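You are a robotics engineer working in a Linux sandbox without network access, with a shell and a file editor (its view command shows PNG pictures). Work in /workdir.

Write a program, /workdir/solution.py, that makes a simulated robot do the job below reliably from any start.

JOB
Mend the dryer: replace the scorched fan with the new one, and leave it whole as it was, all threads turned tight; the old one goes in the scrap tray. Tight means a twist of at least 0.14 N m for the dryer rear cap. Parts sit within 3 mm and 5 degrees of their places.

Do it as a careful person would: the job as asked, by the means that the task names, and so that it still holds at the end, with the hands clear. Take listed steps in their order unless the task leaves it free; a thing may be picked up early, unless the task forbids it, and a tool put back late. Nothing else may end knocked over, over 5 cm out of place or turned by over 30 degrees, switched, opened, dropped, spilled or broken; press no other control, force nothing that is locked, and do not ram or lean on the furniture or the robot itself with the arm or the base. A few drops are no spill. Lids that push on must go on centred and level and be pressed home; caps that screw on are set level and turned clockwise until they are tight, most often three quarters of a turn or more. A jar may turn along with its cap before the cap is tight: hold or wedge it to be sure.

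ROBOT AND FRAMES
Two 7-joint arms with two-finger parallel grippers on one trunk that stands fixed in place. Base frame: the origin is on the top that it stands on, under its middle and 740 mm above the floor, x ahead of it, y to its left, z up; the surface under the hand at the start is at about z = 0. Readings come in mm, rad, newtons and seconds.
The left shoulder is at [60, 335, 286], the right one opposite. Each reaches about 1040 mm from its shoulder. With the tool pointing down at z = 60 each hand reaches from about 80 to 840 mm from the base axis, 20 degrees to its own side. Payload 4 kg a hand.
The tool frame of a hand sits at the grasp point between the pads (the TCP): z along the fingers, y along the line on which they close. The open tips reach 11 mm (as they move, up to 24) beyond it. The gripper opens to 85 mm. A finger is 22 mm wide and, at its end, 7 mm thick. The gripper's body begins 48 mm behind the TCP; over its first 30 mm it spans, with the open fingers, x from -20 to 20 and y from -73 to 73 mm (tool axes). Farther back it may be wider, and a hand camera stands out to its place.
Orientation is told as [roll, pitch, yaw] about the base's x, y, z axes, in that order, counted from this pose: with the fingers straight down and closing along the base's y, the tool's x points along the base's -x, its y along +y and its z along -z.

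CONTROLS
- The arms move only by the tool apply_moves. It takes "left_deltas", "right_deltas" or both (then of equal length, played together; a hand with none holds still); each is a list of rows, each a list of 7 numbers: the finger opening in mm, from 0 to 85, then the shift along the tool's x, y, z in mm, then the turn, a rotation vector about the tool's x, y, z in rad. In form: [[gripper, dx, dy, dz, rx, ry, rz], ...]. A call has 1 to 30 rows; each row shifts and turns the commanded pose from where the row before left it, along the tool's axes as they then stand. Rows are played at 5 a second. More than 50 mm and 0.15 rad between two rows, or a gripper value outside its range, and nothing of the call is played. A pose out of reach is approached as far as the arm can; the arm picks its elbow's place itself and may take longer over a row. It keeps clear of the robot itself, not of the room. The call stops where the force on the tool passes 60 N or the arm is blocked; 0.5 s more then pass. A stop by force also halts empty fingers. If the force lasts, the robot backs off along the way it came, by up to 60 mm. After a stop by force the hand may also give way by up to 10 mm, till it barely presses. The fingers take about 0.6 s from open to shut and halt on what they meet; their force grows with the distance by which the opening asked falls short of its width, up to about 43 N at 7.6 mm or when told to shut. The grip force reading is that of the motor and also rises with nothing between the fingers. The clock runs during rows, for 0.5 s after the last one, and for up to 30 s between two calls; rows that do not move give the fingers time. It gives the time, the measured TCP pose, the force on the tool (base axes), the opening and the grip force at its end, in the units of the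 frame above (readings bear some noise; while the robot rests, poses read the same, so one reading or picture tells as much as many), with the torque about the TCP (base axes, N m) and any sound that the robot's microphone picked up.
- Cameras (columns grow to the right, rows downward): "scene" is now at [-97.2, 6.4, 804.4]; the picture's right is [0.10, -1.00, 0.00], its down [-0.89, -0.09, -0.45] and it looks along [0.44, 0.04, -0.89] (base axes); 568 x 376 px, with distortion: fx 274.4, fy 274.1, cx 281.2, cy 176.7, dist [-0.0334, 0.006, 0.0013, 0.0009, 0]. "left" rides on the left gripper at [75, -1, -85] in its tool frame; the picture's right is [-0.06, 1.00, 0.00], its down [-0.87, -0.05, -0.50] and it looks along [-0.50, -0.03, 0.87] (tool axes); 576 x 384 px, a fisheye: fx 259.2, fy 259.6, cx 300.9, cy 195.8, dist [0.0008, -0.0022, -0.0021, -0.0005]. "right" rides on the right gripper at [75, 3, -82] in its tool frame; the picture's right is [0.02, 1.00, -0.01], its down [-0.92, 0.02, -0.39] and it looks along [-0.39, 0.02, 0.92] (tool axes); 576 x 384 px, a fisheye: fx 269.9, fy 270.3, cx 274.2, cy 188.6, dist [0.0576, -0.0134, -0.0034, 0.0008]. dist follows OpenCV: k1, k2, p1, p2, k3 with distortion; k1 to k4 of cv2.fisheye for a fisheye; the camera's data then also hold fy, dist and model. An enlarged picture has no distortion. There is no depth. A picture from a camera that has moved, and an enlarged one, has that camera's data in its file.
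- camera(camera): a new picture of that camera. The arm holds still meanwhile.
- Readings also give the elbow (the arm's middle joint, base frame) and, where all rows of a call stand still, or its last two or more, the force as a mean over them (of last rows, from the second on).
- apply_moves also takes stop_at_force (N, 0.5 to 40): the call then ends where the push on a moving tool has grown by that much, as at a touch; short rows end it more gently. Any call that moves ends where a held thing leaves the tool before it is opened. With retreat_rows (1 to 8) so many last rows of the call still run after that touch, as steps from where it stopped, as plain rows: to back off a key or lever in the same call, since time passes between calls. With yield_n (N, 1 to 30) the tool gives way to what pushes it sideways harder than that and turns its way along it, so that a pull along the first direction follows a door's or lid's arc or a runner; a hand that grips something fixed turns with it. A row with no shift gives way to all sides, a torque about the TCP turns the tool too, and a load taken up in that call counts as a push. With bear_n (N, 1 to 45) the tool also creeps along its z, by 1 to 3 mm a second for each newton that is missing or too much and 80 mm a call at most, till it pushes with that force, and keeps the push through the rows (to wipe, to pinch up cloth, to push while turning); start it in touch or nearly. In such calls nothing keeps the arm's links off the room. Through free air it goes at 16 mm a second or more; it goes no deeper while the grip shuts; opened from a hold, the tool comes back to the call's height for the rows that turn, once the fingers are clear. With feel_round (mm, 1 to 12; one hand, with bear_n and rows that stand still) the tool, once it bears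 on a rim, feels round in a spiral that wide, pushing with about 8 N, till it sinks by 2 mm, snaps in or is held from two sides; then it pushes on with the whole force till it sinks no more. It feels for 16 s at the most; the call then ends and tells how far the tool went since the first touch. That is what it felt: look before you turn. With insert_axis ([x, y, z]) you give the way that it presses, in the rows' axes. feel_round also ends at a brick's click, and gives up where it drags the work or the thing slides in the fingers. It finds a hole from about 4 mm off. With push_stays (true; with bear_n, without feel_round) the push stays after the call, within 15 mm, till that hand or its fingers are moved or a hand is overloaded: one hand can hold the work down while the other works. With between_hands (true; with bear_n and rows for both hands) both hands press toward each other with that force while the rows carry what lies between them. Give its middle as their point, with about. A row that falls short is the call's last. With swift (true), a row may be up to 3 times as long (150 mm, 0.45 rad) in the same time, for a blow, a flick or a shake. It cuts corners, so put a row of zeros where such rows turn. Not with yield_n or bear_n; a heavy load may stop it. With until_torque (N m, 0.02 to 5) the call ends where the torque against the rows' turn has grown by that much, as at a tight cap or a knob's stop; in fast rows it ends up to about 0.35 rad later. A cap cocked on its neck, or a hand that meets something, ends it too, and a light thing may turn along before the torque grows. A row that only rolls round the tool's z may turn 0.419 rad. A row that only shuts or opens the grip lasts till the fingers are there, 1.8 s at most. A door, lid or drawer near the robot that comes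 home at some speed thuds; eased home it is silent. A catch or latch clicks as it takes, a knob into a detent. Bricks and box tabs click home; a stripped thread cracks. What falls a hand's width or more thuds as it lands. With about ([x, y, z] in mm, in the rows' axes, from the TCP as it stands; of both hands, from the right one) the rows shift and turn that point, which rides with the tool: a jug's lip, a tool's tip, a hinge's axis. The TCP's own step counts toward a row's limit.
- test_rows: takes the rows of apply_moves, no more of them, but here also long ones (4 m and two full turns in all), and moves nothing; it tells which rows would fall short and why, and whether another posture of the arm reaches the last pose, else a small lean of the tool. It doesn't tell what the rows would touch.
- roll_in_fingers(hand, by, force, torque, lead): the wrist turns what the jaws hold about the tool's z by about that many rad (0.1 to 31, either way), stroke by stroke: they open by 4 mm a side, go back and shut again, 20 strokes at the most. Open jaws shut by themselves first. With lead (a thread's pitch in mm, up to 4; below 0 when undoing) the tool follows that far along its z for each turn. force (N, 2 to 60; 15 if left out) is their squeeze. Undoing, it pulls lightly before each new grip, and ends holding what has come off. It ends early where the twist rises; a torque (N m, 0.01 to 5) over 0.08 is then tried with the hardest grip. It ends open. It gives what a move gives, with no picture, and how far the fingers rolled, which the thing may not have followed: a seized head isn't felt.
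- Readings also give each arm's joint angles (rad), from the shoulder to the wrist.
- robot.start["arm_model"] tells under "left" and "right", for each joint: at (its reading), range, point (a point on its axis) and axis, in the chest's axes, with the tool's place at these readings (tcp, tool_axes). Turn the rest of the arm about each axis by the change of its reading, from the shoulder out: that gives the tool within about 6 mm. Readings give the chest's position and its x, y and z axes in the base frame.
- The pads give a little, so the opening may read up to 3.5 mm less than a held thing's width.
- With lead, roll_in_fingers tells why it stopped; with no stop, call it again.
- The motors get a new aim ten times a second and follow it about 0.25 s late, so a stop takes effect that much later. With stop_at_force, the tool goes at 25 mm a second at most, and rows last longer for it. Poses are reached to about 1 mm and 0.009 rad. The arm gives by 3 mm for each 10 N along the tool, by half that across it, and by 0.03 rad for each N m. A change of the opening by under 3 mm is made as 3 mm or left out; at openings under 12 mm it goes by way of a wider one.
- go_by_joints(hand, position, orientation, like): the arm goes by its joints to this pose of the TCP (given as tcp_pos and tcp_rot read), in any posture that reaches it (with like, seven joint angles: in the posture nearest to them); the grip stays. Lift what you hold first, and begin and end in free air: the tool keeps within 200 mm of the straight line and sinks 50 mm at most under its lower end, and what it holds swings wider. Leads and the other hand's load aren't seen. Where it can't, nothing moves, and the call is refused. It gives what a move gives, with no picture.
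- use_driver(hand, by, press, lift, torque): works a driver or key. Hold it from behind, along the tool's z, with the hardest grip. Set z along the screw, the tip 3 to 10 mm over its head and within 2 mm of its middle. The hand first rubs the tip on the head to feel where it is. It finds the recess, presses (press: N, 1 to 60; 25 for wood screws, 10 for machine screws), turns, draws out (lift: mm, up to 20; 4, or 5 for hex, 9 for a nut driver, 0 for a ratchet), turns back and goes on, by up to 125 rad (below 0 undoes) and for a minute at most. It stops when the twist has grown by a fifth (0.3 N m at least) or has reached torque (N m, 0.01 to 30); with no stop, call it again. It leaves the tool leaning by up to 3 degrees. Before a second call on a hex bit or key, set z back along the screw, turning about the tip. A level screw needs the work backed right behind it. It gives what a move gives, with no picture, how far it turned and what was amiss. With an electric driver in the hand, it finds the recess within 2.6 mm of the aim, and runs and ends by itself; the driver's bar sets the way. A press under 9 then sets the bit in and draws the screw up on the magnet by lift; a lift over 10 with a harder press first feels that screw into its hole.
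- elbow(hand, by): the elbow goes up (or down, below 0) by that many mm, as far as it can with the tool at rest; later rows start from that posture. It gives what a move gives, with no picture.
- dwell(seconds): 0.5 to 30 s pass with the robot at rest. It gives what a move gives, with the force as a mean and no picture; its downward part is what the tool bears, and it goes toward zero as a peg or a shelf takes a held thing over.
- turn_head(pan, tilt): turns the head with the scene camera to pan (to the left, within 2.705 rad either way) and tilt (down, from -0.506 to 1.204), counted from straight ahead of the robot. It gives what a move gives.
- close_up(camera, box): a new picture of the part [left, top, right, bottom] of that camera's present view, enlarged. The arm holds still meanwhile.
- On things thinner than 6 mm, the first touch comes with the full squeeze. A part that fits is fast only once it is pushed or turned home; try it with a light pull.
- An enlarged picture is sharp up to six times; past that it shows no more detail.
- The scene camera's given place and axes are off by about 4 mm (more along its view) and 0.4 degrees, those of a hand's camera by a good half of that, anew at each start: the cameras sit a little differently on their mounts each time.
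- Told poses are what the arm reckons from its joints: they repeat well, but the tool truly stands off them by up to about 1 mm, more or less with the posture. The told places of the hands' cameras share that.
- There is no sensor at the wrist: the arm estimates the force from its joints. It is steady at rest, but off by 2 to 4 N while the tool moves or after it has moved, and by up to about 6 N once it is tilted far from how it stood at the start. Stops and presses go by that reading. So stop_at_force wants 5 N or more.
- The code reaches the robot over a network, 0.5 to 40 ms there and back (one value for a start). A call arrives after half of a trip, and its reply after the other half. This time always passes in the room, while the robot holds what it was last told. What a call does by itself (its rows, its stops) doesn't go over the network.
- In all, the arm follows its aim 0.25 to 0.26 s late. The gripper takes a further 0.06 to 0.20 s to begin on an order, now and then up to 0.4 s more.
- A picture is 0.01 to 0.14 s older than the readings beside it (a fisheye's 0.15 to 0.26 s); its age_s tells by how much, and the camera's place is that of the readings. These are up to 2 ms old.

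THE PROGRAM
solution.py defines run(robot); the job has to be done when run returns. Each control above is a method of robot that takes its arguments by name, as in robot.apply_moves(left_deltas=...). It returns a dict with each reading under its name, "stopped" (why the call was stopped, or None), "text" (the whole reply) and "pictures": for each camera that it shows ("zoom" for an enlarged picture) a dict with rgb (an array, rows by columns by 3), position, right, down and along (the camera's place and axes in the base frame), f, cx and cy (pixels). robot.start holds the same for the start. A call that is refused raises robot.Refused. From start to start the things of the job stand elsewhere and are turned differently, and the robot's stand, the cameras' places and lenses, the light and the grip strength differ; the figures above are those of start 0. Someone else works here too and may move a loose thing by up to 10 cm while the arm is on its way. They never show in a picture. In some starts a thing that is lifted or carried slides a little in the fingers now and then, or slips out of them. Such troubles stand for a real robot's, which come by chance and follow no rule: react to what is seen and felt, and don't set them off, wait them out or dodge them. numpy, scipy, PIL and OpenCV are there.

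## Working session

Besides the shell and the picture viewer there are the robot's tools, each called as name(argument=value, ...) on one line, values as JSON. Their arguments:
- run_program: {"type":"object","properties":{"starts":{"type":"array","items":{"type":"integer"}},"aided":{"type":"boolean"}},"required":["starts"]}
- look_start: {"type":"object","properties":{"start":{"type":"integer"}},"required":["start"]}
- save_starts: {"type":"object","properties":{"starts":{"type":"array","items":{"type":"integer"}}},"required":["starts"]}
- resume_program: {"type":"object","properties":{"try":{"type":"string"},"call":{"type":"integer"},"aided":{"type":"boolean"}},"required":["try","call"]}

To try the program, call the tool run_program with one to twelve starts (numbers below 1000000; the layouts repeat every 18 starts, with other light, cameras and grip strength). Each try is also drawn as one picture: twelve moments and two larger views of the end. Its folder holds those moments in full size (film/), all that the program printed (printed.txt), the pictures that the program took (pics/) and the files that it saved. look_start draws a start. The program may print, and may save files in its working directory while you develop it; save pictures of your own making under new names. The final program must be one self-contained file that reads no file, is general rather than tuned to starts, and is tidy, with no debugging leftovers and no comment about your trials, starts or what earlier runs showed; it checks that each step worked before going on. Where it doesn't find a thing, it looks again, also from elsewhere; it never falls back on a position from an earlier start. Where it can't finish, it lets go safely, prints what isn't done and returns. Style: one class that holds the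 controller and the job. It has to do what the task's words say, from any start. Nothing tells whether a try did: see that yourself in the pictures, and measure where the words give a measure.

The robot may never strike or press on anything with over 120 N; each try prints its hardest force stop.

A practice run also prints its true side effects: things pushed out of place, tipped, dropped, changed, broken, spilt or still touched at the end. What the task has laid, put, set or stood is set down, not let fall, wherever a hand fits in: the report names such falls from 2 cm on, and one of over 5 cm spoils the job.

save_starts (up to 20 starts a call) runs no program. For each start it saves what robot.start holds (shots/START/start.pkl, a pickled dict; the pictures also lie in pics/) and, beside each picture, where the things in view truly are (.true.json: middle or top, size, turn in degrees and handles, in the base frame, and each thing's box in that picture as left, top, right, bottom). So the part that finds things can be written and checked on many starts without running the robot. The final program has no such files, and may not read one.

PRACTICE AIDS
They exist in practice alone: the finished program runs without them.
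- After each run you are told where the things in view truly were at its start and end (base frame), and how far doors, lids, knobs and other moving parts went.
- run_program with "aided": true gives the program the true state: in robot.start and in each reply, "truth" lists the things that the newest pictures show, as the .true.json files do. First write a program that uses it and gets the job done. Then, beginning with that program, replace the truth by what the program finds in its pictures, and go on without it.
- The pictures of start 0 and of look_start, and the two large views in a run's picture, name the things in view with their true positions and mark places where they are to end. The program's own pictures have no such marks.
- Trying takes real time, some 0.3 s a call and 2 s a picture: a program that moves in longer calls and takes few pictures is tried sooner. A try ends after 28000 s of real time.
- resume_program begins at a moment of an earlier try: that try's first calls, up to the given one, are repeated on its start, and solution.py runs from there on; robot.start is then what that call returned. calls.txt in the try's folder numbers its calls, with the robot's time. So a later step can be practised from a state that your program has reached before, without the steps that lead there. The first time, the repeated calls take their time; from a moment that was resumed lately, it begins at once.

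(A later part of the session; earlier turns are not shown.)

run_program(starts=[1,8], aided=true)

```text
start 1: the program ran to its end; ended at 310 s after 181 calls; force stops 0; side effects: the hand isn't clear of mend cap; picture: runs/024_start1/film.png
truly, at the start (base frame, mm): new fan middle [147.0, 246.0, 9.0], turned 141.0 degrees; dryer rear cap middle [196.0, 113.0, 172.0], turned -141.0 degrees; scrap tray top [121.0, -192.0, 3.0], turned -93.0 degrees; dryer repair leaflet middle [423.0, 322.0, 136.0], turned -90.0 degrees; comb nozzle box middle [470.0, -283.0, 48.0], turned -101.0 degrees
truly, at the end (base frame, mm): new fan middle [147.0, 246.0, 9.0], turned 141.0 degrees; dryer rear cap middle [196.0, 113.0, 170.0], turned -92.0 degrees; scrap tray top [121.0, -192.0, 3.0], turned -93.0 degrees; dryer repair leaflet middle [423.0, 322.0, 136.0], turned -90.0 degrees; scrap tray middle [121.0, -192.0, 12.0], turned -93.0 degrees
free 0.12 0.1 True 0.6
free 0.12 0.15 True 1.96
free 0.12 0.2 False 3.0
free 0.12 0.25 False 3.0
free 0.12 0.3 False 3.01
free 0.12 0.4 False 3.0
free 0.05 0.1 True 0.04
free 0.05 0.15 True 0.37
free 0.05 0.2 False 1.0
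free 0.05 0.25 False 1.0
free 0.05 0.3 False 1.0
free 0.05 0.4 False 1.0
0.5 0.12 6 False hand 172 cap -141.0 47.0 T -0.03 -0.05 
0.5 0.12 6 True hand 142 cap 47.0 -88.0 T -0.23 -0.05 
0.5 0.12 6 True hand 7 cap -88.0 -89.0 T -0.28 -0.13 
0.5 0.05 6 True hand 5 cap -89.0 -92.0 T -0.12 -0.02 
0.5 0.05 6 True hand 1 cap -92.0 -91.0 T -0.33 -0.23 
0.8 0.05 6 True hand 12 cap -91.0 -91.0 T -0.5 -0.39 
1.2 0.05 6 False hand 171 cap -91.0 -92.0 T 0.45 -0.08 
1.2 0.05 20 True hand 15 cap -92.0 -92.0 T -0.24 -0.15 
2 0.05 20 False hand 170 cap -92.0 -92.0 T 0.63 0.01 
4 0.1 20 False hand 171 cap -92.0 -92.0 T 0.61 0.06

start 8: the program ran to its end; ended at 287 s after 186 calls; force stops 0; side effects: the hand isn't clear of mend cap; picture: runs/024_start8/film.png
truly, at the start (base frame, mm): new fan middle [176.0, 302.0, 8.0], turned -58.0 degrees; dryer rear cap middle [206.0, 140.0, 182.0], turned -96.0 degrees; scrap tray top [123.0, -158.0, 2.0], turned -95.0 degrees; dryer repair leaflet middle [458.0, 303.0, 141.0], turned -103.0 degrees
truly, at the end (base frame, mm): new fan middle [176.0, 302.0, 8.0], turned -58.0 degrees; dryer rear cap middle [206.0, 140.0, 182.0], turned -96.0 degrees; scrap tray top [123.0, -158.0, 2.0], turned -95.0 degrees; dryer repair leaflet middle [458.0, 303.0, 141.0], turned -103.0 degrees; scrap tray middle [123.0, -158.0, 11.0], turned -95.0 degrees
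free 0.12 0.1 False 3.0
free 0.12 0.15 True 2.29
free 0.12 0.2 False 3.0
free 0.12 0.25 False 3.0
free 0.12 0.3 False 3.0
free 0.12 0.4 False 3.01
free 0.05 0.1 False 1.0
free 0.05 0.15 False 0.99
free 0.05 0.2 False 1.0
free 0.05 0.25 False 1.0
free 0.05 0.3 False 1.0
free 0.05 0.4 False 1.0
0.5 0.12 6 True hand 0 cap -96.0 -94.0 T -0.04 0.02 
0.5 0.12 6 True hand 3 cap -94.0 -92.0 T -0.12 0.05 
0.5 0.12 6 True hand 6 cap -92.0 -92.0 T -0.17 0.01 
0.5 0.05 6 True hand 4 cap -92.0 -96.0 T 0.11 0.02 
0.5 0.05 6 True hand 0 cap -96.0 -95.0 T 0.06 0.0 
0.8 0.05 6 True hand 2 cap -95.0 -95.0 T 0.07 0.04 
1.2 0.05 6 True hand 1 cap -95.0 -95.0 T -0.12 0.08 
1.2 0.05 20 True hand 2 cap -95.0 -94.0 T -0.04 0.04 
2 0.05 20 False hand 170 cap -94.0 -96.0 T 0.67 -0.02 
4 0.1 20 False hand 171 cap -96.0 -96.0 T 0.61 0.01
```

```bash
cd /workdir && ls dev | head -80 && wc -l dev/a_vision.py dev/b_job.py dev/c_debug.py && cat dev/mk.sh && cat dev/a_vision.py
```

```text
a_vision.py
b_job.py
base.py
c_debug.py
data.py
ed.py
ev.py
lay.py
lg.sh
mk.sh
motion.py
p1.py
p10.py
p11.py
p12.py
p13.py
p14.py
p15.py
p16.py
p2.py
p3.py
p4.py
p5.py
p6.py
p7.py
p8.py
p9.py
parts.py
sheet.py
t1.py
t10.py
t11.py
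t12.py
t13.py
t14.py
t2.py
t3.py
t4.py
t5.py
t6.py
t7.py
t8.py
t9.py
vis.py
  365 dev/a_vision.py
  720 dev/b_job.py
   70 dev/c_debug.py
 1155 total
#!/bin/sh
cd /workdir && cat dev/a_vision.py dev/b_job.py "$@" > solution.py && python -c "import ast;ast.parse(open('solution.py').read())"
"""Replace the scorched fan of a hair dryer that stands nose down in its stand.

The right arm does the job by its own camera and its sense of force. Lengths are in mm and
angles in rad. A pose is [x, y, z, yaw, lean x, lean y]; a part's place is its top and its axis.
"""
import heapq
from types import SimpleNamespace

import cv2
import numpy as np
from scipy import ndimage
from scipy.optimize import least_squares
from scipy.signal import fftconvolve
from scipy.spatial import cKDTree
from scipy.spatial.transform import Rotation

UP = np.array([0.0, 0.0, 1.0])
DOWN = np.diag([-1.0, 1.0, -1.0])
SHOULDER = {'left': np.array([60.0, 330.0, 286.0]), 'right': np.array([60.0, -330.0, 286.0])}
UPPER_ARM, FOREARM, HAND = 421, 314, 309
WRIST_NEAR, WRIST_FAR = 285, 700
LEANS = np.radians(np.arange(-40, 61, 10))
CELL = 2.5
LOOKOUT = 380


def unit(vectors):
    return vectors / np.maximum(np.linalg.norm(vectors, axis=-1, keepdims=True), 1e-9)


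def level(angles):
    return np.stack([np.cos(angles), np.sin(angles), np.zeros_like(angles)], -1)


def lattice(xs, ys, zs):
    return np.stack(np.meshgrid(xs, ys, zs, indexing='ij'), -1).astype(float)


def fingertip(opening):
    """How far the tips reach beyond the TCP at this opening."""
    return 24.4 - 13.4 * (opening / 85) ** 2


def pixels(view, points):
    p = (points - view.origin) @ view.axes
    if view.bend is None:
        scale = 1 / np.maximum(p[..., 2], 1e-3)
    else:
        off = np.hypot(p[..., 0], p[..., 1]) + 1e-9
        angle = np.arctan2(off, p[..., 2])
        scale = angle * np.polyval(view.bend, np.minimum(angle, 1.4) ** 2) / off
    return (p[..., :2] * scale[..., None] * view.focal + view.middle).astype(np.float32)


def rays(view, where):
    p = (where - view.middle) / view.focal
    off = np.linalg.norm(p, axis=-1, keepdims=True) + 1e-9
    angle = np.arctan(off)
    if view.bend is not None:
        for _ in range(10):
            angle = off / np.polyval(view.bend, np.minimum(angle, 1.4) ** 2)
    return np.concatenate([p / off * np.sin(angle), np.cos(angle)], -1) @ view.axes.T


def sample(view, image, points):
    """The image at a two-dimensional array of points; zero outside the picture."""
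    return cv2.remap(image, pixels(view, points), None, cv2.INTER_LINEAR)


def trimmed(view, trim):
    """The view with its camera's place corrected by a shift and a turn in the tool's axes."""
    turn = view.tool @ Rotation.from_rotvec(trim[3:]).as_matrix() @ view.tool.T
    return SimpleNamespace(**{**vars(view), 'origin': view.origin + view.tool @ trim[:3], 'axes': turn @ view.axes})


def make_view(picture, tcp, tool, opening, trim):
    """A hand-camera picture; clear marks the pixels that show neither the fingers nor the lens's rim."""
    view = SimpleNamespace(
        rgb=np.asarray(picture['rgb'], np.float32), tcp=tcp, tool=tool, edges={},
        origin=np.asarray(picture['position'], float),
        axes=np.stack([picture[key] for key in ('right', 'down', 'along')], 1),
        focal=np.array([picture['f'], picture.get('fy', picture['f'])]),
        middle=np.array([picture['cx'], picture['cy']]),
        bend=[*picture['dist'][::-1], 1] if picture.get('model') == 'fisheye' else None)
    view.clear = np.ones(view.rgb.shape[:2], np.uint8)
    pad, tip = opening / 2, fingertip(opening)
    for xs, ys, zs in (((-12, 12), (pad - 0.5, pad + 9), (tip + 1, tip - 40)),
                       ((-15, 15), (pad + 5, pad + 16), (tip - 17, tip - 40)),
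                       ((-20, 20), (pad + 2, pad + 35), (tip - 36, -50)),
                       ((-30, 30), (0, 75), (-52, -66))):
        for side in (-1, 1):
            corners = tcp + lattice(xs, side * np.array(ys), zs).reshape(-1, 3) @ tool.T
            outline = np.int32(np.clip(pixels(view, corners), -20000, 20000))
            cv2.fillConvexPoly(view.clear, cv2.convexHull(outline), 0)
    if view.bend is not None:
        dark, _ = ndimage.label(cv2.blur(view.rgb.max(2), (5, 5)) < 12)
        view.clear[np.isin(dark, [k for k in dark[[0, 0, -1, -1], [0, -1, 0, -1]] if k])] = 0
        view.clear = cv2.erode(view.clear, np.ones((17, 17), np.uint8))
    return trimmed(view, trim)


def edge_map(view, blur):
    """Thin edges as vectors of their doubled angle, spread over blur pixels."""
    if 0 not in view.edges:
        down, right = np.gradient(np.log(cv2.GaussianBlur(view.rgb, (0, 0), 1.2) + 10), axis=(0, 1))
        slope = np.sqrt(((right + 1j * down) ** 2).mean(2))
        floor = 2.5 * np.median(np.abs(slope)) + 0.002
        ridge = cv2.Canny(np.int16(slope.real * 1e4), np.int16(slope.imag * 1e4), floor * 1e4, floor * 1.6e4, L2gradient=True)
        field = -(ridge > 0).astype(float) * slope ** 2 / (np.abs(slope) ** 2 + floor ** 2)
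        view.edges[0] = np.dstack([field.real, field.imag]).astype(np.float32)
    if blur not in view.edges:
        spread = cv2.GaussianBlur(view.edges[0], (0, 0), blur) * np.float32(blur * 2.5)
        view.edges[blur] = spread / np.maximum(1, np.linalg.norm(spread, axis=2, keepdims=True) / 1.1)
    return view.edges[blur]


def contour(part, eye, tops, axes):
    """Points on a part's circles and flanks, their directions and whether the eye sees them."""
    height = ((eye - tops) * axes).sum(1, keepdims=True)
    across = eye - tops - height * axes + 1e-6
    away = np.linalg.norm(across, axis=1, keepdims=True)
    near = (across / away)[:, None]
    side = np.cross(axes[:, None], near)
    points, directions, seen = [], [], []
    for radius, depth, facing, is_rim in part.circles:
        angles = np.linspace(-np.pi, np.pi, int(10 + radius), endpoint=False)[:, None]
        points.append((tops - depth * axes)[:, None] + radius * (near * np.cos(angles) + side * np.sin(angles)))
        directions.append(side * np.cos(angles) - near * np.sin(angles))
        seen.append((facing * (height + depth) > 0.15 * away * (not is_rim)) | is_rim & (away * np.cos(angles.T) > radius))
    for radius, first, last in part.flanks:
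        depths = np.arange(first, last, 3.0)[:, None]
        cos = np.minimum(radius / away, 1)[:, None]
        for sign in (-1, 1):
            points.append(tops[:, None] - depths * axes[:, None] + radius * (near * cos + sign * side * np.sqrt(1 - cos ** 2)))
            directions.append(np.broadcast_to(axes[:, None], points[-1].shape))
            seen.append(np.broadcast_to(away > 1.5 * radius, points[-1].shape[:2]))
    return [np.concatenate(each, 1) for each in (points, directions, seen)]


def support(part, views, tops, axes, slack):
    """For each place: how many contour points lie within slack of an edge, and how many are in sight."""
    hits, counts = np.zeros(len(tops)), np.zeros(len(tops))
    for view in views:
        blur = max(1.0, round(2 * slack * view.focal[0] / np.linalg.norm(tops.mean(0) - view.origin)) / 2)
        for first in range(0, len(tops), 2000):
            batch = slice(first, first + 2000)
            points, directions, seen = contour(part, view.origin, tops[batch], axes[batch])
            where = pixels(view, points)
            x, y = np.moveaxis(unit(pixels(view, points + 0.5 * directions) - where), 2, 0)
            edge = cv2.remap(edge_map(view, blur), where, None, cv2.INTER_LINEAR)
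            seen = seen * cv2.remap(view.clear, where, None, cv2.INTER_NEAREST)
            hits[batch] += (seen * np.maximum(0, edge[..., 0] * (x * x - y * y) + edge[..., 1] * 2 * x * y)).sum(1)
            counts[batch] += seen.sum(1)
    return hits, counts


def fit(part, views, tops, axes, shifts, turns=(), slack=1.5, tries=3):
    """The best of the seeded places, refined along the given shifts of the top and turns of the axis."""
    def merit(tops, axes, slack):
        hits, counts = support(part, views, tops, axes, slack)
        return hits - 0.4 * counts

    axes = np.broadcast_to(axes, tops.shape)
    shifts, turns = np.reshape(shifts, (-1, 3)), np.reshape(turns, (-1, 3))
    merits, random, best = merit(tops, axes, slack), np.random.default_rng(0), None
    for _ in range(min(tries, len(tops))):
        top, axis = tops[merits.argmax()], axes[merits.argmax()]
        merits[(np.linalg.norm(tops - top, axis=1) < 3 * slack) & (axes @ axis > 0.9)] = -np.inf
        mean, spread = np.zeros(len(shifts) + len(turns)), np.eye(len(shifts) + len(turns))
        for width in np.geomspace(slack, 0.2, 12):
            steps = np.vstack([mean, random.multivariate_normal(mean, spread, 30 * len(mean))])
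            new_axes = unit(axis + np.cross(steps[:, len(shifts):] @ turns, axis))
            new_tops = top + steps[:, :len(shifts)] @ shifts + (new_axes - axis) * part.height / 2
            elite = steps[np.argsort(-merit(new_tops, new_axes, width))[:len(steps) // 7]]
            spread = 0.4 * spread + 0.6 * (elite - mean).T @ (elite - mean) / len(elite)
            mean = elite.mean(0)
        (hits,), (count,) = support(part, views, new_tops[:1], new_axes[:1], 0.35)
        if best is None or hits - 0.4 * count > best.merit:
            best = SimpleNamespace(top=new_tops[0], axis=new_axes[0], merit=hits - 0.4 * count,
                                   share=hits / max(count, 25 * len(views)))
    return best


def make_parts(size):
    """The cap, the filter and the two fans of a dryer of this relative size.

    A circle is (radius, depth under the top, the way its face looks, whether it is an outer rim),
    a flank is (radius, from depth, to depth), and the hull lists the circles that a part can rest on.
    """
    def part(name, colour, circles, flanks, hull, squeeze, fallen=np.pi / 2):
        return SimpleNamespace(
            name=name, is_fan='fan' in name, colour=np.array(colour), squeeze=squeeze, fallen=fallen,
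            circles=[(r * size, d * size, facing, rim) for r, d, facing, rim in circles],
            flanks=size * np.array(flanks), hull=size * np.array(hull), radius=size * hull[-1][0],
            height=size * hull[-1][1], seat=None, place=None, on_dryer=name != 'new fan')

    rings = [(4.83 + 5.84 * i + side, 0, 1, False) for i in range(4) for side in (-1.03, 1.03)]
    cap = rings + [(28.4, 1.8, 1, True), (28.4, 41.8, -1, True), (26, 41.8, -1, False)]
    cup = [(22.95, 0.3, 1, True), (23.55, 29, -1, True), (21, 29, -1, False)]
    fan = [(2.55, 0, 1, False), (6.7, 0, 1, True), (19.8, 18.6, 1, True), (2.7, 19.4, -1, False), (19.8, 19.4, -1, False)]
    fan_hull = [(6.8, 0), (19.8, 9), (19.8, 19.4)]
    return [part('cap', [(0, 0.6), (0.75, 1.35), (0.7, 1.55)], cap, [(28.6, 4, 41)], [(28.6, 0), (28.6, 41.8)], 6),
            part('filter', [(0.2, 1.5), (0, 0.85), (0, 0.55)], cup, [(23.5, 2, 28)], [(23.5, 0), (23.5, 29.2)], 4),
            part('old fan', [(0.06, 0.65), (1.3, 2.3), (1.6, 3.2)], fan, [], fan_hull, 15, 2.6),
            part('new fan', [(0.3, 1.9), (0.88, 1.25), (0.88, 1.4)], fan, [], fan_hull, 15, 2.6)]


def middle(part, place):
    return place.top - place.axis * part.height / 2


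def has_colour(part, view, place):
    """Whether the view shows roughly the part's hue at this place."""
    patch = middle(part, place) + lattice(*[np.linspace(-0.4, 0.4, 9) * part.radius] * 2, [0])[:, :, 0] @ view.axes.T
    r, g, b = np.median(sample(view, view.rgb, patch), axis=(0, 1)) + 4
    return all(low / 1.3 < ratio < high * 1.3 for ratio, (low, high) in zip((r / g, r / b), part.colour[1:]))


def shows(view, part, place):
    (hits,), (count,) = support(part, [view], place.top[None], place.axis[None], 0.5)
    return hits > 0.6 * max(count, 25) and has_colour(part, view, place)


def drop(part, axis):
    """How far a part's lowest point lies under its top."""
    rise = axis[..., 2:]
    return (part.hull[:, 0] * np.sqrt(np.maximum(0, 1 - rise ** 2)) + part.hull[:, 1] * rise).max(-1)


def fit_lying(part, views, near, floor):
    """The place of a part that lies, any way up, on a floor where the last view sees the point near."""
    axes = np.vstack([UP, -UP, np.sin(part.fallen) * level(np.arange(20) * np.pi / 10) + np.cos(part.fallen) * UP])
    ray = near - views[-1].origin
    tops = near + axes * part.height / 2
    tops += np.outer(floor + drop(part, axes) - tops[:, 2], ray / ray[2])
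    offsets = lattice(np.arange(-15, 16, 2.5), np.arange(-15, 16, 2.5), [0]).reshape(-1, 1, 3)
    shifts = np.diag([1, 1, 1 if len(views) > 1 else 0.2])
    free = fit(part, views, (tops + offsets).reshape(-1, 3), np.tile(axes, (len(offsets), 1)), shifts, 0.06 * np.eye(3), tries=5)
    upright = fit(part, views, tops[0] + offsets[:, 0], UP, shifts)
    return upright if upright.merit > free.merit or free.axis[2] > 0.993 else free


def disc(radius):
    return cv2.getStructuringElement(cv2.MORPH_ELLIPSE, (2 * int(radius) + 1,) * 2)


def plan_grid(height, cell=CELL):
    """The cells of the work area's map, as points at one height."""
    return lattice(np.arange(-250, 750, cell), np.arange(-550, 600, cell), [height])[:, :, 0]


def relief(view, others):
    """Points on the edges that a view shows, placed by sweeping their depth against the other views."""
    def detail(view):
        image = np.log(cv2.GaussianBlur(view.rgb, (0, 0), 0.8) + 25)
        return image - cv2.GaussianBlur(image, (0, 0), 4)

    def patch_sum(image):
        return cv2.blur(cv2.transform(image, np.ones((1, 3))), (9, 9))[rows, columns]

    own, images = detail(view), [detail(other) for other in others]
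    rows, columns = np.nonzero(cv2.Canny(np.uint8(np.clip(own * 128 + 128, 0, 255)), 25, 45) & view.clear)
    height, width = view.clear.shape
    coarse = rays(view, np.stack(np.meshgrid(np.arange(width // 4), np.arange(height // 4)), -1) * 4 + 1.5)
    depths = 1 / np.linspace(1 / 900, 1 / 150, 140)
    cost = np.zeros((len(depths), len(rows)))
    for i, depth in enumerate(depths):
        for other, image in zip(others, images):
            where = cv2.resize(pixels(other, view.origin + coarse * depth), (width, height))
            seen = cv2.remap(image, where, None, cv2.INTER_LINEAR)
            cost[i] += patch_sum((seen - own) ** 2) / patch_sum(seen ** 2 + own ** 2) / len(others)
    points = view.origin + rays(view, np.stack([columns, rows], -1)) * depths[cost.argmin(0), None]
    points = points[cost.min(0) < 0.12]
    return points[cKDTree(points).query(points, 10)[0][:, -1] < 15]


def bare(view):
    """The pixels that show the bare table: the largest even stretch of the picture."""
    image = np.log(cv2.GaussianBlur(view.rgb, (0, 0), 1.2) + 25)
    even = (np.hypot(*np.gradient(image, axis=(0, 1))).mean(2) < 0.016) & view.clear
    labels, _ = ndimage.label(cv2.erode(even, disc(3)))
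    return cv2.dilate(np.uint8(labels == np.bincount(labels.ravel(), minlength=2)[1:].argmax() + 1), disc(3))


def thin_out(cloud, pitch):
    return cloud[np.unique(cloud // pitch, axis=0, return_index=True)[1]]


def find_wall(cloud):
    """The upright plane with many points on it and none behind: its normal towards the robot and its offset."""
    cloud = thin_out(cloud[np.abs(cloud[:, 1]) < 500], 25)
    normals, offsets = -level(np.radians(np.arange(-75, 76))), np.arange(-1200, -300, 5)
    counts = np.array([np.histogram(cloud @ normal, offsets)[0] for normal in normals])
    behind = counts.cumsum(1)
    score = behind[:, 7:] - 3 * behind[:, :-7]
    best, first = np.unravel_index(score.argmax(), score.shape)
    return normals[best], offsets[first + 5]


def find_rings(view):
    """The ray to the middle of the cap's concentric rings, if the view shows them."""
    grid = plan_grid(190, 1)
    along_x, along_y = np.gradient(np.log(sample(view, view.rgb.mean(2), grid) + 10))
    slope = (along_x + 1j * along_y) * sample(view, view.clear, grid)
    spokes = np.add.outer(np.arange(-22, 23), 1j * np.arange(-22, 23))
    kernel = disc(22) * np.exp(-2j * np.angle(spokes)) / disc(22).sum()
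    score = fftconvolve(slope ** 2 / (np.abs(slope) ** 2 + 0.03 ** 2), kernel, 'same').real
    return unit(grid.reshape(-1, 3)[score.argmax()] - view.origin) if score.max() > 0.45 else None


def meeting_point(sights, height=None):
    """Where the rays of untrimmed views meet, and the trim of the camera that makes them meet best."""
    def misses(guess):
        turn = Rotation.from_rotvec(guess[6:] / 1000).as_matrix()
        gaps = [np.cross(guess[:3] - view.origin - view.tool @ guess[3:6], view.tool @ turn @ view.tool.T @ ray)
                for view, ray in sights]
        return np.r_[np.ravel(gaps) / 0.25, guess[3:6] / 2.5, guess[6:] / 4, 0 if height is None else (guess[2] - height) / 0.2]

    best = least_squares(misses, np.zeros(9)).x
    return best[:3], best[3:] / [1, 1, 1, 1000, 1000, 1000]


def is_red(image):
    r, g, b = np.moveaxis(image, 2, 0)
    return (r > 1.7 * g + 5) & (r > 1.2 * b)


def find_tray(views, table):
    """The red rectangle that all of these views agree on: its middle, its half sides and their axes."""
    grid = plan_grid(table + 20)
    red, other = False, False
    for view in views:
        seen, here = sample(view, view.clear, grid) > 0, is_red(sample(view, cv2.blur(view.rgb, (3, 3)), grid))
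        red, other = red | seen & here, other | seen & ~here
    mask = cv2.morphologyEx(np.uint8(ndimage.binary_fill_holes(red & ~other)), cv2.MORPH_OPEN, disc(12 / CELL))
    for outline in cv2.findContours(mask, cv2.RETR_EXTERNAL, cv2.CHAIN_APPROX_NONE)[0]:
        outline = np.float32(grid[outline[:, 0, 1], outline[:, 0, 0], :2])
        middle, sides, turn = cv2.minAreaRect(outline)
        if 70 < min(sides) < 120 and 110 < max(sides) < 180 and cv2.contourArea(outline) > 0.8 * np.prod(sides):
            return SimpleNamespace(middle=np.r_[middle, table], half=np.array(sides) / 2, ways=level(np.radians([turn, turn + 90])))
    return None


def likely_spots(part, view, table, allowed):
    """Where on the allowed cells the view shows a patch of the part's colour and size, likeliest first."""
    grid = plan_grid(table + part.height / 2)
    is_pale = part.colour[0, 0] > 0.25
    image = cv2.blur(view.rgb if is_pale else cv2.morphologyEx(view.rgb, cv2.MORPH_OPEN, disc(2)), (3, 3))
    r, g, b = np.moveaxis((image + 3) / np.median(view.rgb[bare(view) > 0] + 3, axis=0), 2, 0)
    colour = np.dstack([np.maximum(r, b), r / g, r / b])
    alike = ((colour > part.colour[:, 0]) & (colour < part.colour[:, 1])).all(2) & view.clear
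    if is_pale:
        down, right = np.gradient(np.log(cv2.GaussianBlur(view.rgb.mean(2), (0, 0), 0.8) + 25))
        slope = right + 1j * down
        edges = cv2.erode(alike, disc(3)) * slope ** 2 / (np.abs(slope) ** 2 + 0.03 ** 2)
        alike = 3 * (ndimage.uniform_filter(np.abs(edges), 11) - np.abs(ndimage.uniform_filter(edges, 11)))
    alike = sample(view, np.float32(alike), grid)
    inner, outer = disc(part.radius / CELL), disc(2 * part.radius / CELL)
    inside, around = cv2.filter2D(alike, -1, inner), cv2.filter2D(alike, -1, outer)
    score = allowed * (inside / inner.sum() - (around - inside) / (outer.sum() - inner.sum()))
    spots = []
    while len(spots) < 4 and score.max() > 0.15:
        spots.append(grid.reshape(-1, 3)[score.argmax()])
        score[np.linalg.norm(grid - spots[-1], axis=2) < 2 * part.radius] = 0
    return spots
```

```bash
cd /workdir && sed -n 1,400p dev/b_job.py
```

```text
def attitude(pose):
    return (Rotation.from_rotvec([*pose[4:], 0]) * Rotation.from_rotvec(pose[3] * UP)).as_matrix() @ DOWN


def make_pose(point, yaw, lean=0.0):
    """A pose that leans about the line on which the fingers close; a positive lean raises the camera."""
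    return np.r_[point, yaw, -np.sin(yaw) * lean, np.cos(yaw) * lean]


def shifted(pose, shift):
    return np.r_[pose[:3] + shift, pose[3:]]


def backed(pose, distance):
    return shifted(pose, -distance * attitude(pose)[:, 2])


def easy_yaw(point, hand='right'):
    """The yaw at which the last joint stands in the middle of its range."""
    return np.arctan2(*(point[:2] - SHOULDER[hand][:2])[::-1]) - np.pi


def eased(pose):
    """The pose, leant as little as it takes to bring the wrist within reach."""
    out = unit((pose[:3] - SHOULDER['right']) * (1 - UP))
    hinge, extras = np.cross(UP, out), np.linspace(-0.7, 0.7, 141)
    wrists = pose[:3] - HAND * Rotation.from_rotvec(np.outer(extras, hinge)).apply(attitude(pose)[:, 2])
    reach = np.linalg.norm(wrists - SHOULDER['right'], axis=1)
    extra = extras[np.argmin(np.abs(extras) + np.abs(reach - np.clip(reach, WRIST_NEAR, WRIST_FAR)))]
    return np.r_[pose[:4], pose[4:] + extra * hinge[:2]]


def within_reach(poses):
    """Whether the right arm, with its elbow up, follows these poses inside its joints' ranges."""
    for pose in poses:
        tool = attitude(pose)
        wrist = pose[:3] - HAND * tool[:, 2] - SHOULDER['right']
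        reach = np.linalg.norm(wrist)
        if not WRIST_NEAR - 1 < reach < WRIST_FAR + 1:
            return False
        slope = np.arcsin(wrist[2] / reach) + np.arccos((UPPER_ARM ** 2 + reach ** 2 - FOREARM ** 2) / (2 * UPPER_ARM * reach))
        elbow = UPPER_ARM * (np.cos(slope) * unit(wrist * (1 - UP)) + np.sin(slope) * UP)
        x, y, z = unit(wrist - elbow) @ tool
        roll = np.unwrap([pose[3] - easy_yaw(pose), np.arctan2(y, x)])[1]
        if abs(roll) > 2.8 or not 0.2 < np.arccos(z) < 2.0:
            return False
    return True


def make_rows(poses, opening, step, turn):
    """The rows of apply_moves that lead from the first pose through the others."""
    rows, point, tool = [], poses[0][:3], attitude(poses[0])
    for first, last in zip(poses, poses[1:]):
        change = last - first
        count = max(1, np.linalg.norm(change[:3]) / step, (abs(change[3]) + np.linalg.norm(change[4:])) / turn)
        for pose in np.linspace(first, last, int(np.ceil(count)) + 1)[1:]:
            shift = np.round((pose[:3] - point) @ tool, 1)
            spin = np.round(Rotation.from_matrix(tool.T @ attitude(pose)).as_rotvec(), 3)
            point, tool = point + tool @ shift, tool @ Rotation.from_rotvec(spin).as_matrix()
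            rows.append([float(opening), *shift.tolist(), *spin.tolist()])
    return rows


def hand_boxes(opening):
    """The hand as boxes in the tool's axes, fingers first: x from and to, half y, z from and to, wanted gap."""
    tip = fingertip(opening)
    return np.array([(-11, 11, opening / 2 + 8, tip - 20, tip, 8), (-14, 14, opening / 2 + 16, -20, tip - 20, 12),
                     (-20, 20, 62 + 0.14 * opening, -90, -20, 25), (30, 98, 16, -120, -72, 25), (0, 80, 48, -170, -130, 30),
                     (-58, 40, 40, -135, -85, 25), (-42, 42, 42, -340, -135, 35)])


def rod(first, last, radius):
    """A row of balls (x, y, z, radius) between two points."""
    return np.linspace([*first, radius], [*last, radius], 2 + int(np.linalg.norm(np.subtract(last, first)) / (radius / 2 + 4)))


def robot_body():
    """The arms' columns and the mast, as balls."""
    return np.vstack([rod(shoulder * (1 - UP), shoulder + 60 * UP, 58) for shoulder in SHOULDER.values()] + [
        rod((0, 0, 0), (0, 0, 60), 58), rod((35, 0, 105), (-130, 0, 105), 32), rod((-120, 0, 100), (-120, 0, 800), 45)])


class DryerRepair:
    """Opens the dryer, swaps its fan and closes it again. A step that goes wrong raises RuntimeError."""

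    def __init__(self, robot):
        self.robot, self.now, self.heard = robot, robot.start, ''
        self.opening, self.trim = 85.0, np.zeros(6)
        self.first_view = self.view_of(robot.start['pictures']['right'])
        self.table, self.high = -4.0, LOOKOUT
        self.parts = self.cap, self.filter, self.old_fan, self.new_fan = make_parts(1)
        self.survey_views, self.obstacles = [], robot_body()
        self.dryer = self.wall = self.free = self.tray = self.held = None

    # The job

    def run(self):
        steps = [('find the dryer and the tray', self.get_ready),
                 ('take off the cap', lambda: self.lay_aside(self.cap)),
                 ('take off the filter', lambda: self.lay_aside(self.filter)),
                 ('put the scorched fan in the tray', self.scrap),
                 ('press on the new fan', lambda: self.mount(self.new_fan, self.press_fan)),
                 ('put back the filter', lambda: self.mount(self.filter, lambda: self.bear(12))),
                 ('screw the cap on tight', lambda: self.mount(self.cap, self.screw_on)),
                 ('make sure that the scorched fan is still in the tray', self.scrap)]
        for done, (name, step) in enumerate(steps):
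            if not self.attempt(name, step):
                self.attempt('put down what the hand holds', self.park)
                print('Not done: ' + '; '.join(name for name, _ in steps[done:]) + '.')
                return
        print('The dryer is mended.')

    def attempt(self, name, step):
        """Runs a step, which looks before it acts, until it works or has failed too often."""
        for tries in range(7):
            try:
                if tries:
                    self.withdraw()
                step()
                return True
            except (RuntimeError, self.robot.Refused) as trouble:
                print(f'Trying to {name}: {trouble}.')
        return False

    def get_ready(self):
        self.stow_left_arm()
        self.survey()
        self.measure_dryer()
        self.map_room()

    def lay_aside(self, part):
        self.take_off(part)
        if self.held:
            self.park()
        else:
            self.locate(part)

    def scrap(self):
        fan = self.old_fan
        self.take_off(fan)
        if not self.held:
            if self.is_scrapped():
                return
            self.pick(fan)
        self.locate_tray()
        along = self.tray.ways[self.tray.half.argmax()]
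        self.set_down([self.tray.middle + 4 * UP + offset * along for offset in (0, -22, 22)], self.tray_is_below)
        if not self.is_scrapped():
            raise RuntimeError('the fan lies outside the tray')

    def is_scrapped(self):
        self.locate_tray()
        self.locate(self.old_fan)
        off = middle(self.old_fan, self.old_fan.place) - self.tray.middle
        return (np.abs(self.tray.ways @ off) < self.tray.half - 12).all()

    def mount(self, part, fasten):
        """Fetches a part, lowers it onto the dryer, fastens it and sees that it sits where it should."""
        self.take_off(part)
        self.fetch(part)
        seated, above = make_pose(part.seat, easy_yaw(self.dryer) + (1.5 if part is self.cap else 0)), part.height + 4
        self.travel(shifted(seated, (above + 15 + self.held.top[2]) * UP))
        if self.has_slid() and (part.is_fan or self.held.axis[2] > -0.999):
            raise RuntimeError(f'the {part.name} has slid in the fingers')
        seated = shifted(seated, -attitude(seated) @ self.held.top)
        self.settle(shifted(seated, above * UP))
        part.on_dryer = True
        self.touch(above + 6)
        if self.pose()[2] > seated[2] + 10:
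            self.bear(8, feel_round=3)
        if self.pose()[2] > seated[2] + 10:
            raise RuntimeError(f'the {part.name} does not go on')
        self.held = None
        fasten()
        self.let_go()
        place = self.look_into_dryer(part)
        if place is None or place.top[2] > part.seat[2] + 1.2:
            raise RuntimeError(f'the {part.name} is not home')

    def press_fan(self):
        """Presses ever harder, giving way to the side, till the fan clicks."""
        self.heard, pressed, start = '', np.zeros(3), self.pose()[:3]
        while 'snap' not in self.heard and self.now['right_wrist_force'][2] < 52 and pressed[2] > -45:
            step = 0.15 * np.array(self.now['right_wrist_force']) * (1 - UP) - 2 * UP
            self.shift(step, 1)
            pressed += step
        self.shift(self.pose()[:3] - start - pressed, 4)
        if 'snap' not in self.heard:
            raise RuntimeError('the fan did not click home')

    def screw_on(self):
        """Turns the cap on stroke by stroke, till the twist stops two strokes running."""
        start, stops = easy_yaw(self.dryer) + 1.5, 0
        for _ in range(16):
            stopped = self.roll(3, 0.05 if stops else 0.12, bear_n=6, until_torque=0.5)
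            stops = stops + 1 if stopped else 0
            if stops >= 2 and start - self.pose()[3] < 0.6:
                return
            height = self.pose()[2]
            self.let_go()
            self.roll(self.pose()[3] - start, 0.19)
            self.settle(make_pose([*self.dryer[:2], height], start))
            self.clamp(self.cap, 2 * self.cap.radius)
        raise RuntimeError('the cap does not get tight')

    def unscrew(self):
        """Turns the gripped cap off stroke by stroke, till it follows a light pull."""
        start = self.pose()[3]
        for _ in range(16):
            self.roll(-3, 0.19, lead=2)
            height = self.pose()[2]
            for lift in (4, 8):
                self.shift(4 * UP, 2)
                if self.pose()[2] < height + lift - 2 or self.now['right_wrist_force'][2] < -8:
                    break
            else:
                return
            self.shift(-lift * UP, 2)
            self.let_go()
            self.roll(self.pose()[3] - start, 0.19)
            self.settle(make_pose([*self.dryer[:2], height], start))
            self.clamp(self.cap, 2 * self.cap.radius)
        raise RuntimeError('the cap does not come off')

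    def take_off(self, part):
        """Takes a part off the dryer, if it is there; the first look also tells where it belongs."""
        if self.held or not part.on_dryer:
            return
        part.place = self.look_into_dryer(part)
        if part.place is None:
            if part.seat is None:
                raise RuntimeError(f'the {part.name} is not to be seen in the dryer')
            part.on_dryer = False
            return
        if part.seat is None:
            part.seat = part.place.top
            self.new_fan.seat = self.old_fan.seat
        pose, width = self.grasp(part, easy_yaw(self.dryer) - (1.5 if part is self.cap else 0), 0)
        self.grip(width + 14)
        self.settle(backed(pose, 15))
        pose = self.close_on(part, pose, width)
        if part is self.cap:
            self.unscrew()
        else:
            self.shift(20 * UP, 2)
        self.lift(part, pose)

    # Handling loose parts

    def fetch(self, part):
        """Gets a part upright and square into the hand, by way of a clear spot if it lies badly."""
        for _ in range(6):
            self.park()
            self.pick(part)
            if self.held.axis[2] < -0.999:
                return
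        raise RuntimeError(f'the {part.name} cannot be stood upright')

    def grasp(self, part, yaw, lean):
        """The pose and the width of a grip: a standing fan by its hub, all else across the wall."""
        top, axis = part.place.top, part.place.axis
        pose = make_pose(top, yaw, lean)
        across, _, along = attitude(pose).T
        if part.is_fan and axis[2] > 0.9:
            width, floor = 2 * part.hull[0, 0], top[2] - part.hull[1, 1] + 0.8
            tips = top - part.hull[1, 1] * UP + np.clip(25 * lean, -5, 5) * across
            tips[2] = floor + 11 * abs(np.sin(lean))
        else:
            width, floor = 2 * part.radius, top[2] - drop(part, axis) + 2
            tips = top - (0.77 if part.is_fan else 0.5) * part.height * axis + max(5, 0.2 * part.height) * along
            tips += along * max(0, floor + 11 * abs(np.sin(lean)) - tips[2]) / along[2]
        return make_pose(tips - fingertip(width) * along, yaw, lean), width

    def grasp_options(self, part):
        """The grips on a lying part with their costs; those that let the hand right it come cheaper."""
        axis, easy = part.place.axis, easy_yaw(part.place.top)
        tilt = np.arccos(np.clip(axis[2], -1, 1))
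        yaws = easy + np.arange(-2.55, 2.6, 0.15)
        if abs(axis[2]) < 0.97:
            yaws = [yaw for yaw in np.arctan2(axis[1], axis[0]) + np.pi * np.arange(-3, 3) if abs(yaw - easy) < 2.8]
        for yaw in yaws:
            for lean in LEANS:
                pose, _ = self.grasp(part, yaw, lean)
                x, _, z = axis @ attitude(pose)
                left = np.abs(np.arctan2(x, -z) - LEANS).min() - max(0, tilt - np.pi / 2)
                yield 0.03 * (yaw - easy) ** 2 + 0.5 * (lean != 0) + abs(lean) + 3 * (left > 0.1), [pose], (yaw, lean)

    def pick(self, part):
        views = [self.locate(part)]
        for _ in range(3):
            self.grip(85)
            guess, width = part.place, self.grasp(part, 0, 0)[1]
            yaw, lean = self.approach(self.grasp_options(part), width + 14, part, lambda pose: backed(pose, 55))
            views = [views[-1], self.zoom(middle(part, guess), 2 * part.radius + 45)]
            place = fit_lying(part, views, middle(part, guess), guess.top[2] - drop(part, guess.axis))
            if not shows(views[-1], part, place):
                raise RuntimeError(f'the {part.name} is no longer there')
            part.place = place
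            if np.linalg.norm(place.top - guess.top) < 10 and place.axis @ guess.axis > 0.99:
                break
        pose, width = self.grasp(part, yaw, lean)
        self.grip(width + 14)
        self.settle(backed(pose, 35))
        self.lift(part, self.close_on(part, pose, width))

    def close_on(self, part, pose, width):
        """Brings the open fingers round a part and grips it; returns the pose in which they did."""
        self.move([pose], 4, stop_at_force=12)
        if np.linalg.norm(self.pose()[:3] - pose[:3]) > 3:
            raise RuntimeError(f'the fingers met something on their way to the {part.name}')
        self.clamp(part, width)
        return self.pose()

    def lift(self, part, pose):
        """Takes up a part that was gripped in this pose, and notes how it sits in the hand."""
        tool = attitude(pose)
        top = (part.place.top - pose[:3]) @ tool * [1, 0, 1]
        self.held = SimpleNamespace(part=part, top=top, axis=part.place.axis @ tool)
        part.on_dryer = False
        self.has_slid()
        self.shift(30 * UP, 8)

    def has_slid(self):
        """Looks at the held part and notes where it sits, if that is not where it was."""
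        held, pose = self.held, self.pose()
        part, tool = held.part, attitude(pose)
        top, axis = pose[:3] + tool @ held.top, tool @ held.axis
        view = self.zoom(top - axis * part.height / 2, 2 * part.radius + 35)
        offsets = lattice(np.arange(-10, 11, 2), [0], np.arange(-14, 15, 2)).reshape(-1, 3) @ tool.T
        place = fit(part, [view], top + offsets, axis, tool.T[::2], 0.03 * tool[:, 1])
        if np.linalg.norm(np.cross(place.top - top, unit(top - view.origin))) < 1.5 and place.axis @ axis > 0.994:
            return False
        held.top, held.axis = (place.top - pose[:3]) @ tool, place.axis @ tool
        return True

    def park(self):
        """Sets the held part, if any, down on a clear stretch of the table."""
        if not self.held:
            return
        grid = plan_grid(self.table)
        room = CELL * ndimage.distance_transform_edt(self.free)
        for x, y, _, radius in self.loose_things(self.held.part):
            room = np.minimum(room, np.hypot(grid[..., 0] - x, grid[..., 1] - y) - radius)
        reach = np.linalg.norm((grid - SHOULDER['right'])[..., :2], axis=2)
        tall = self.obstacles[self.obstacles[:, 2] > 70]
        distance, nearest = cKDTree(tall[:, :2]).query(grid[..., :2])
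        elbow_room = np.minimum(distance - tall[nearest, 3], grid @ self.wall[0] - self.wall[1])
        merit = np.minimum(room, 80) + 0.5 * np.minimum(elbow_room, 180) - 0.5 * np.abs(reach - np.clip(reach, 340, 520))
        merit -= 0.5 * np.maximum(0, 200 - grid[..., 0])
        merit[room < 42] = -np.inf
        spots = []
        while len(spots) < 8 and np.isfinite(merit.max()):
            spots.append(grid.reshape(-1, 3)[merit.argmax()])
            merit[np.linalg.norm(grid - spots[-1], axis=2) < 45] = -np.inf
        part = self.held.part
        self.set_down(spots, lambda: True)
        if part.place.axis[2] > 0.999:
            self.table = part.place.top[2] - part.height

    def placing_options(self, spots):
        """The poses that rest the held part on one of the spots with their costs; upright comes cheapest."""
        held, part = self.held, self.held.part
        for rank, spot in enumerate(spots):
            for turn in np.arange(-2.4, 2.5, 0.2):
                for lean in LEANS:
                    yaw = easy_yaw(spot) + turn
                    tool = attitude(make_pose(spot, yaw, lean))
                    axis = tool @ held.axis
                    top = spot + axis * (1 - UP) * part.height / 2 + drop(part, axis) * UP
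                    poses = [make_pose(top - tool @ held.top, yaw, lean)]
                    tilt = np.arctan2(-axis @ level(yaw), axis[2])
                    cost = 0.1 * rank + 0.03 * turn ** 2 + abs(lean)
                    if part is not self.old_fan:
                        cost += 3 * abs(tilt) + (0 if part.is_fan else 4 * abs(np.sin(2 * tilt)))
                        if 1.3 < abs(tilt) < 2.9:
                            poses.append(make_pose(spot + 35 * UP, yaw, np.radians(-40 if tilt > 0 else 50)))
                    yield cost, poses, poses[0]

    def set_down(self, spots, is_ready):
        self.has_slid()
        held = self.held
        self.approach(self.placing_options(spots), self.now['right_grip_width'] + 14, held.part, lambda pose: shifted(pose, 40 * UP))
        if not is_ready():
            raise RuntimeError('what lies below has changed')
        height = self.pose()[2]
        self.touch(62)
        if height - self.pose()[2] < 22:
            raise RuntimeError('something is in the way below')
        self.has_slid()
        pose = self.pose()
        held.part.place = SimpleNamespace(top=pose[:3] + attitude(pose) @ held.top, axis=attitude(pose) @ held.axis)
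        held.part.on_dryer, self.held = False, None
        self.withdraw()

    # Looking

    def view_of(self, picture):
        pose = self.pose()
```

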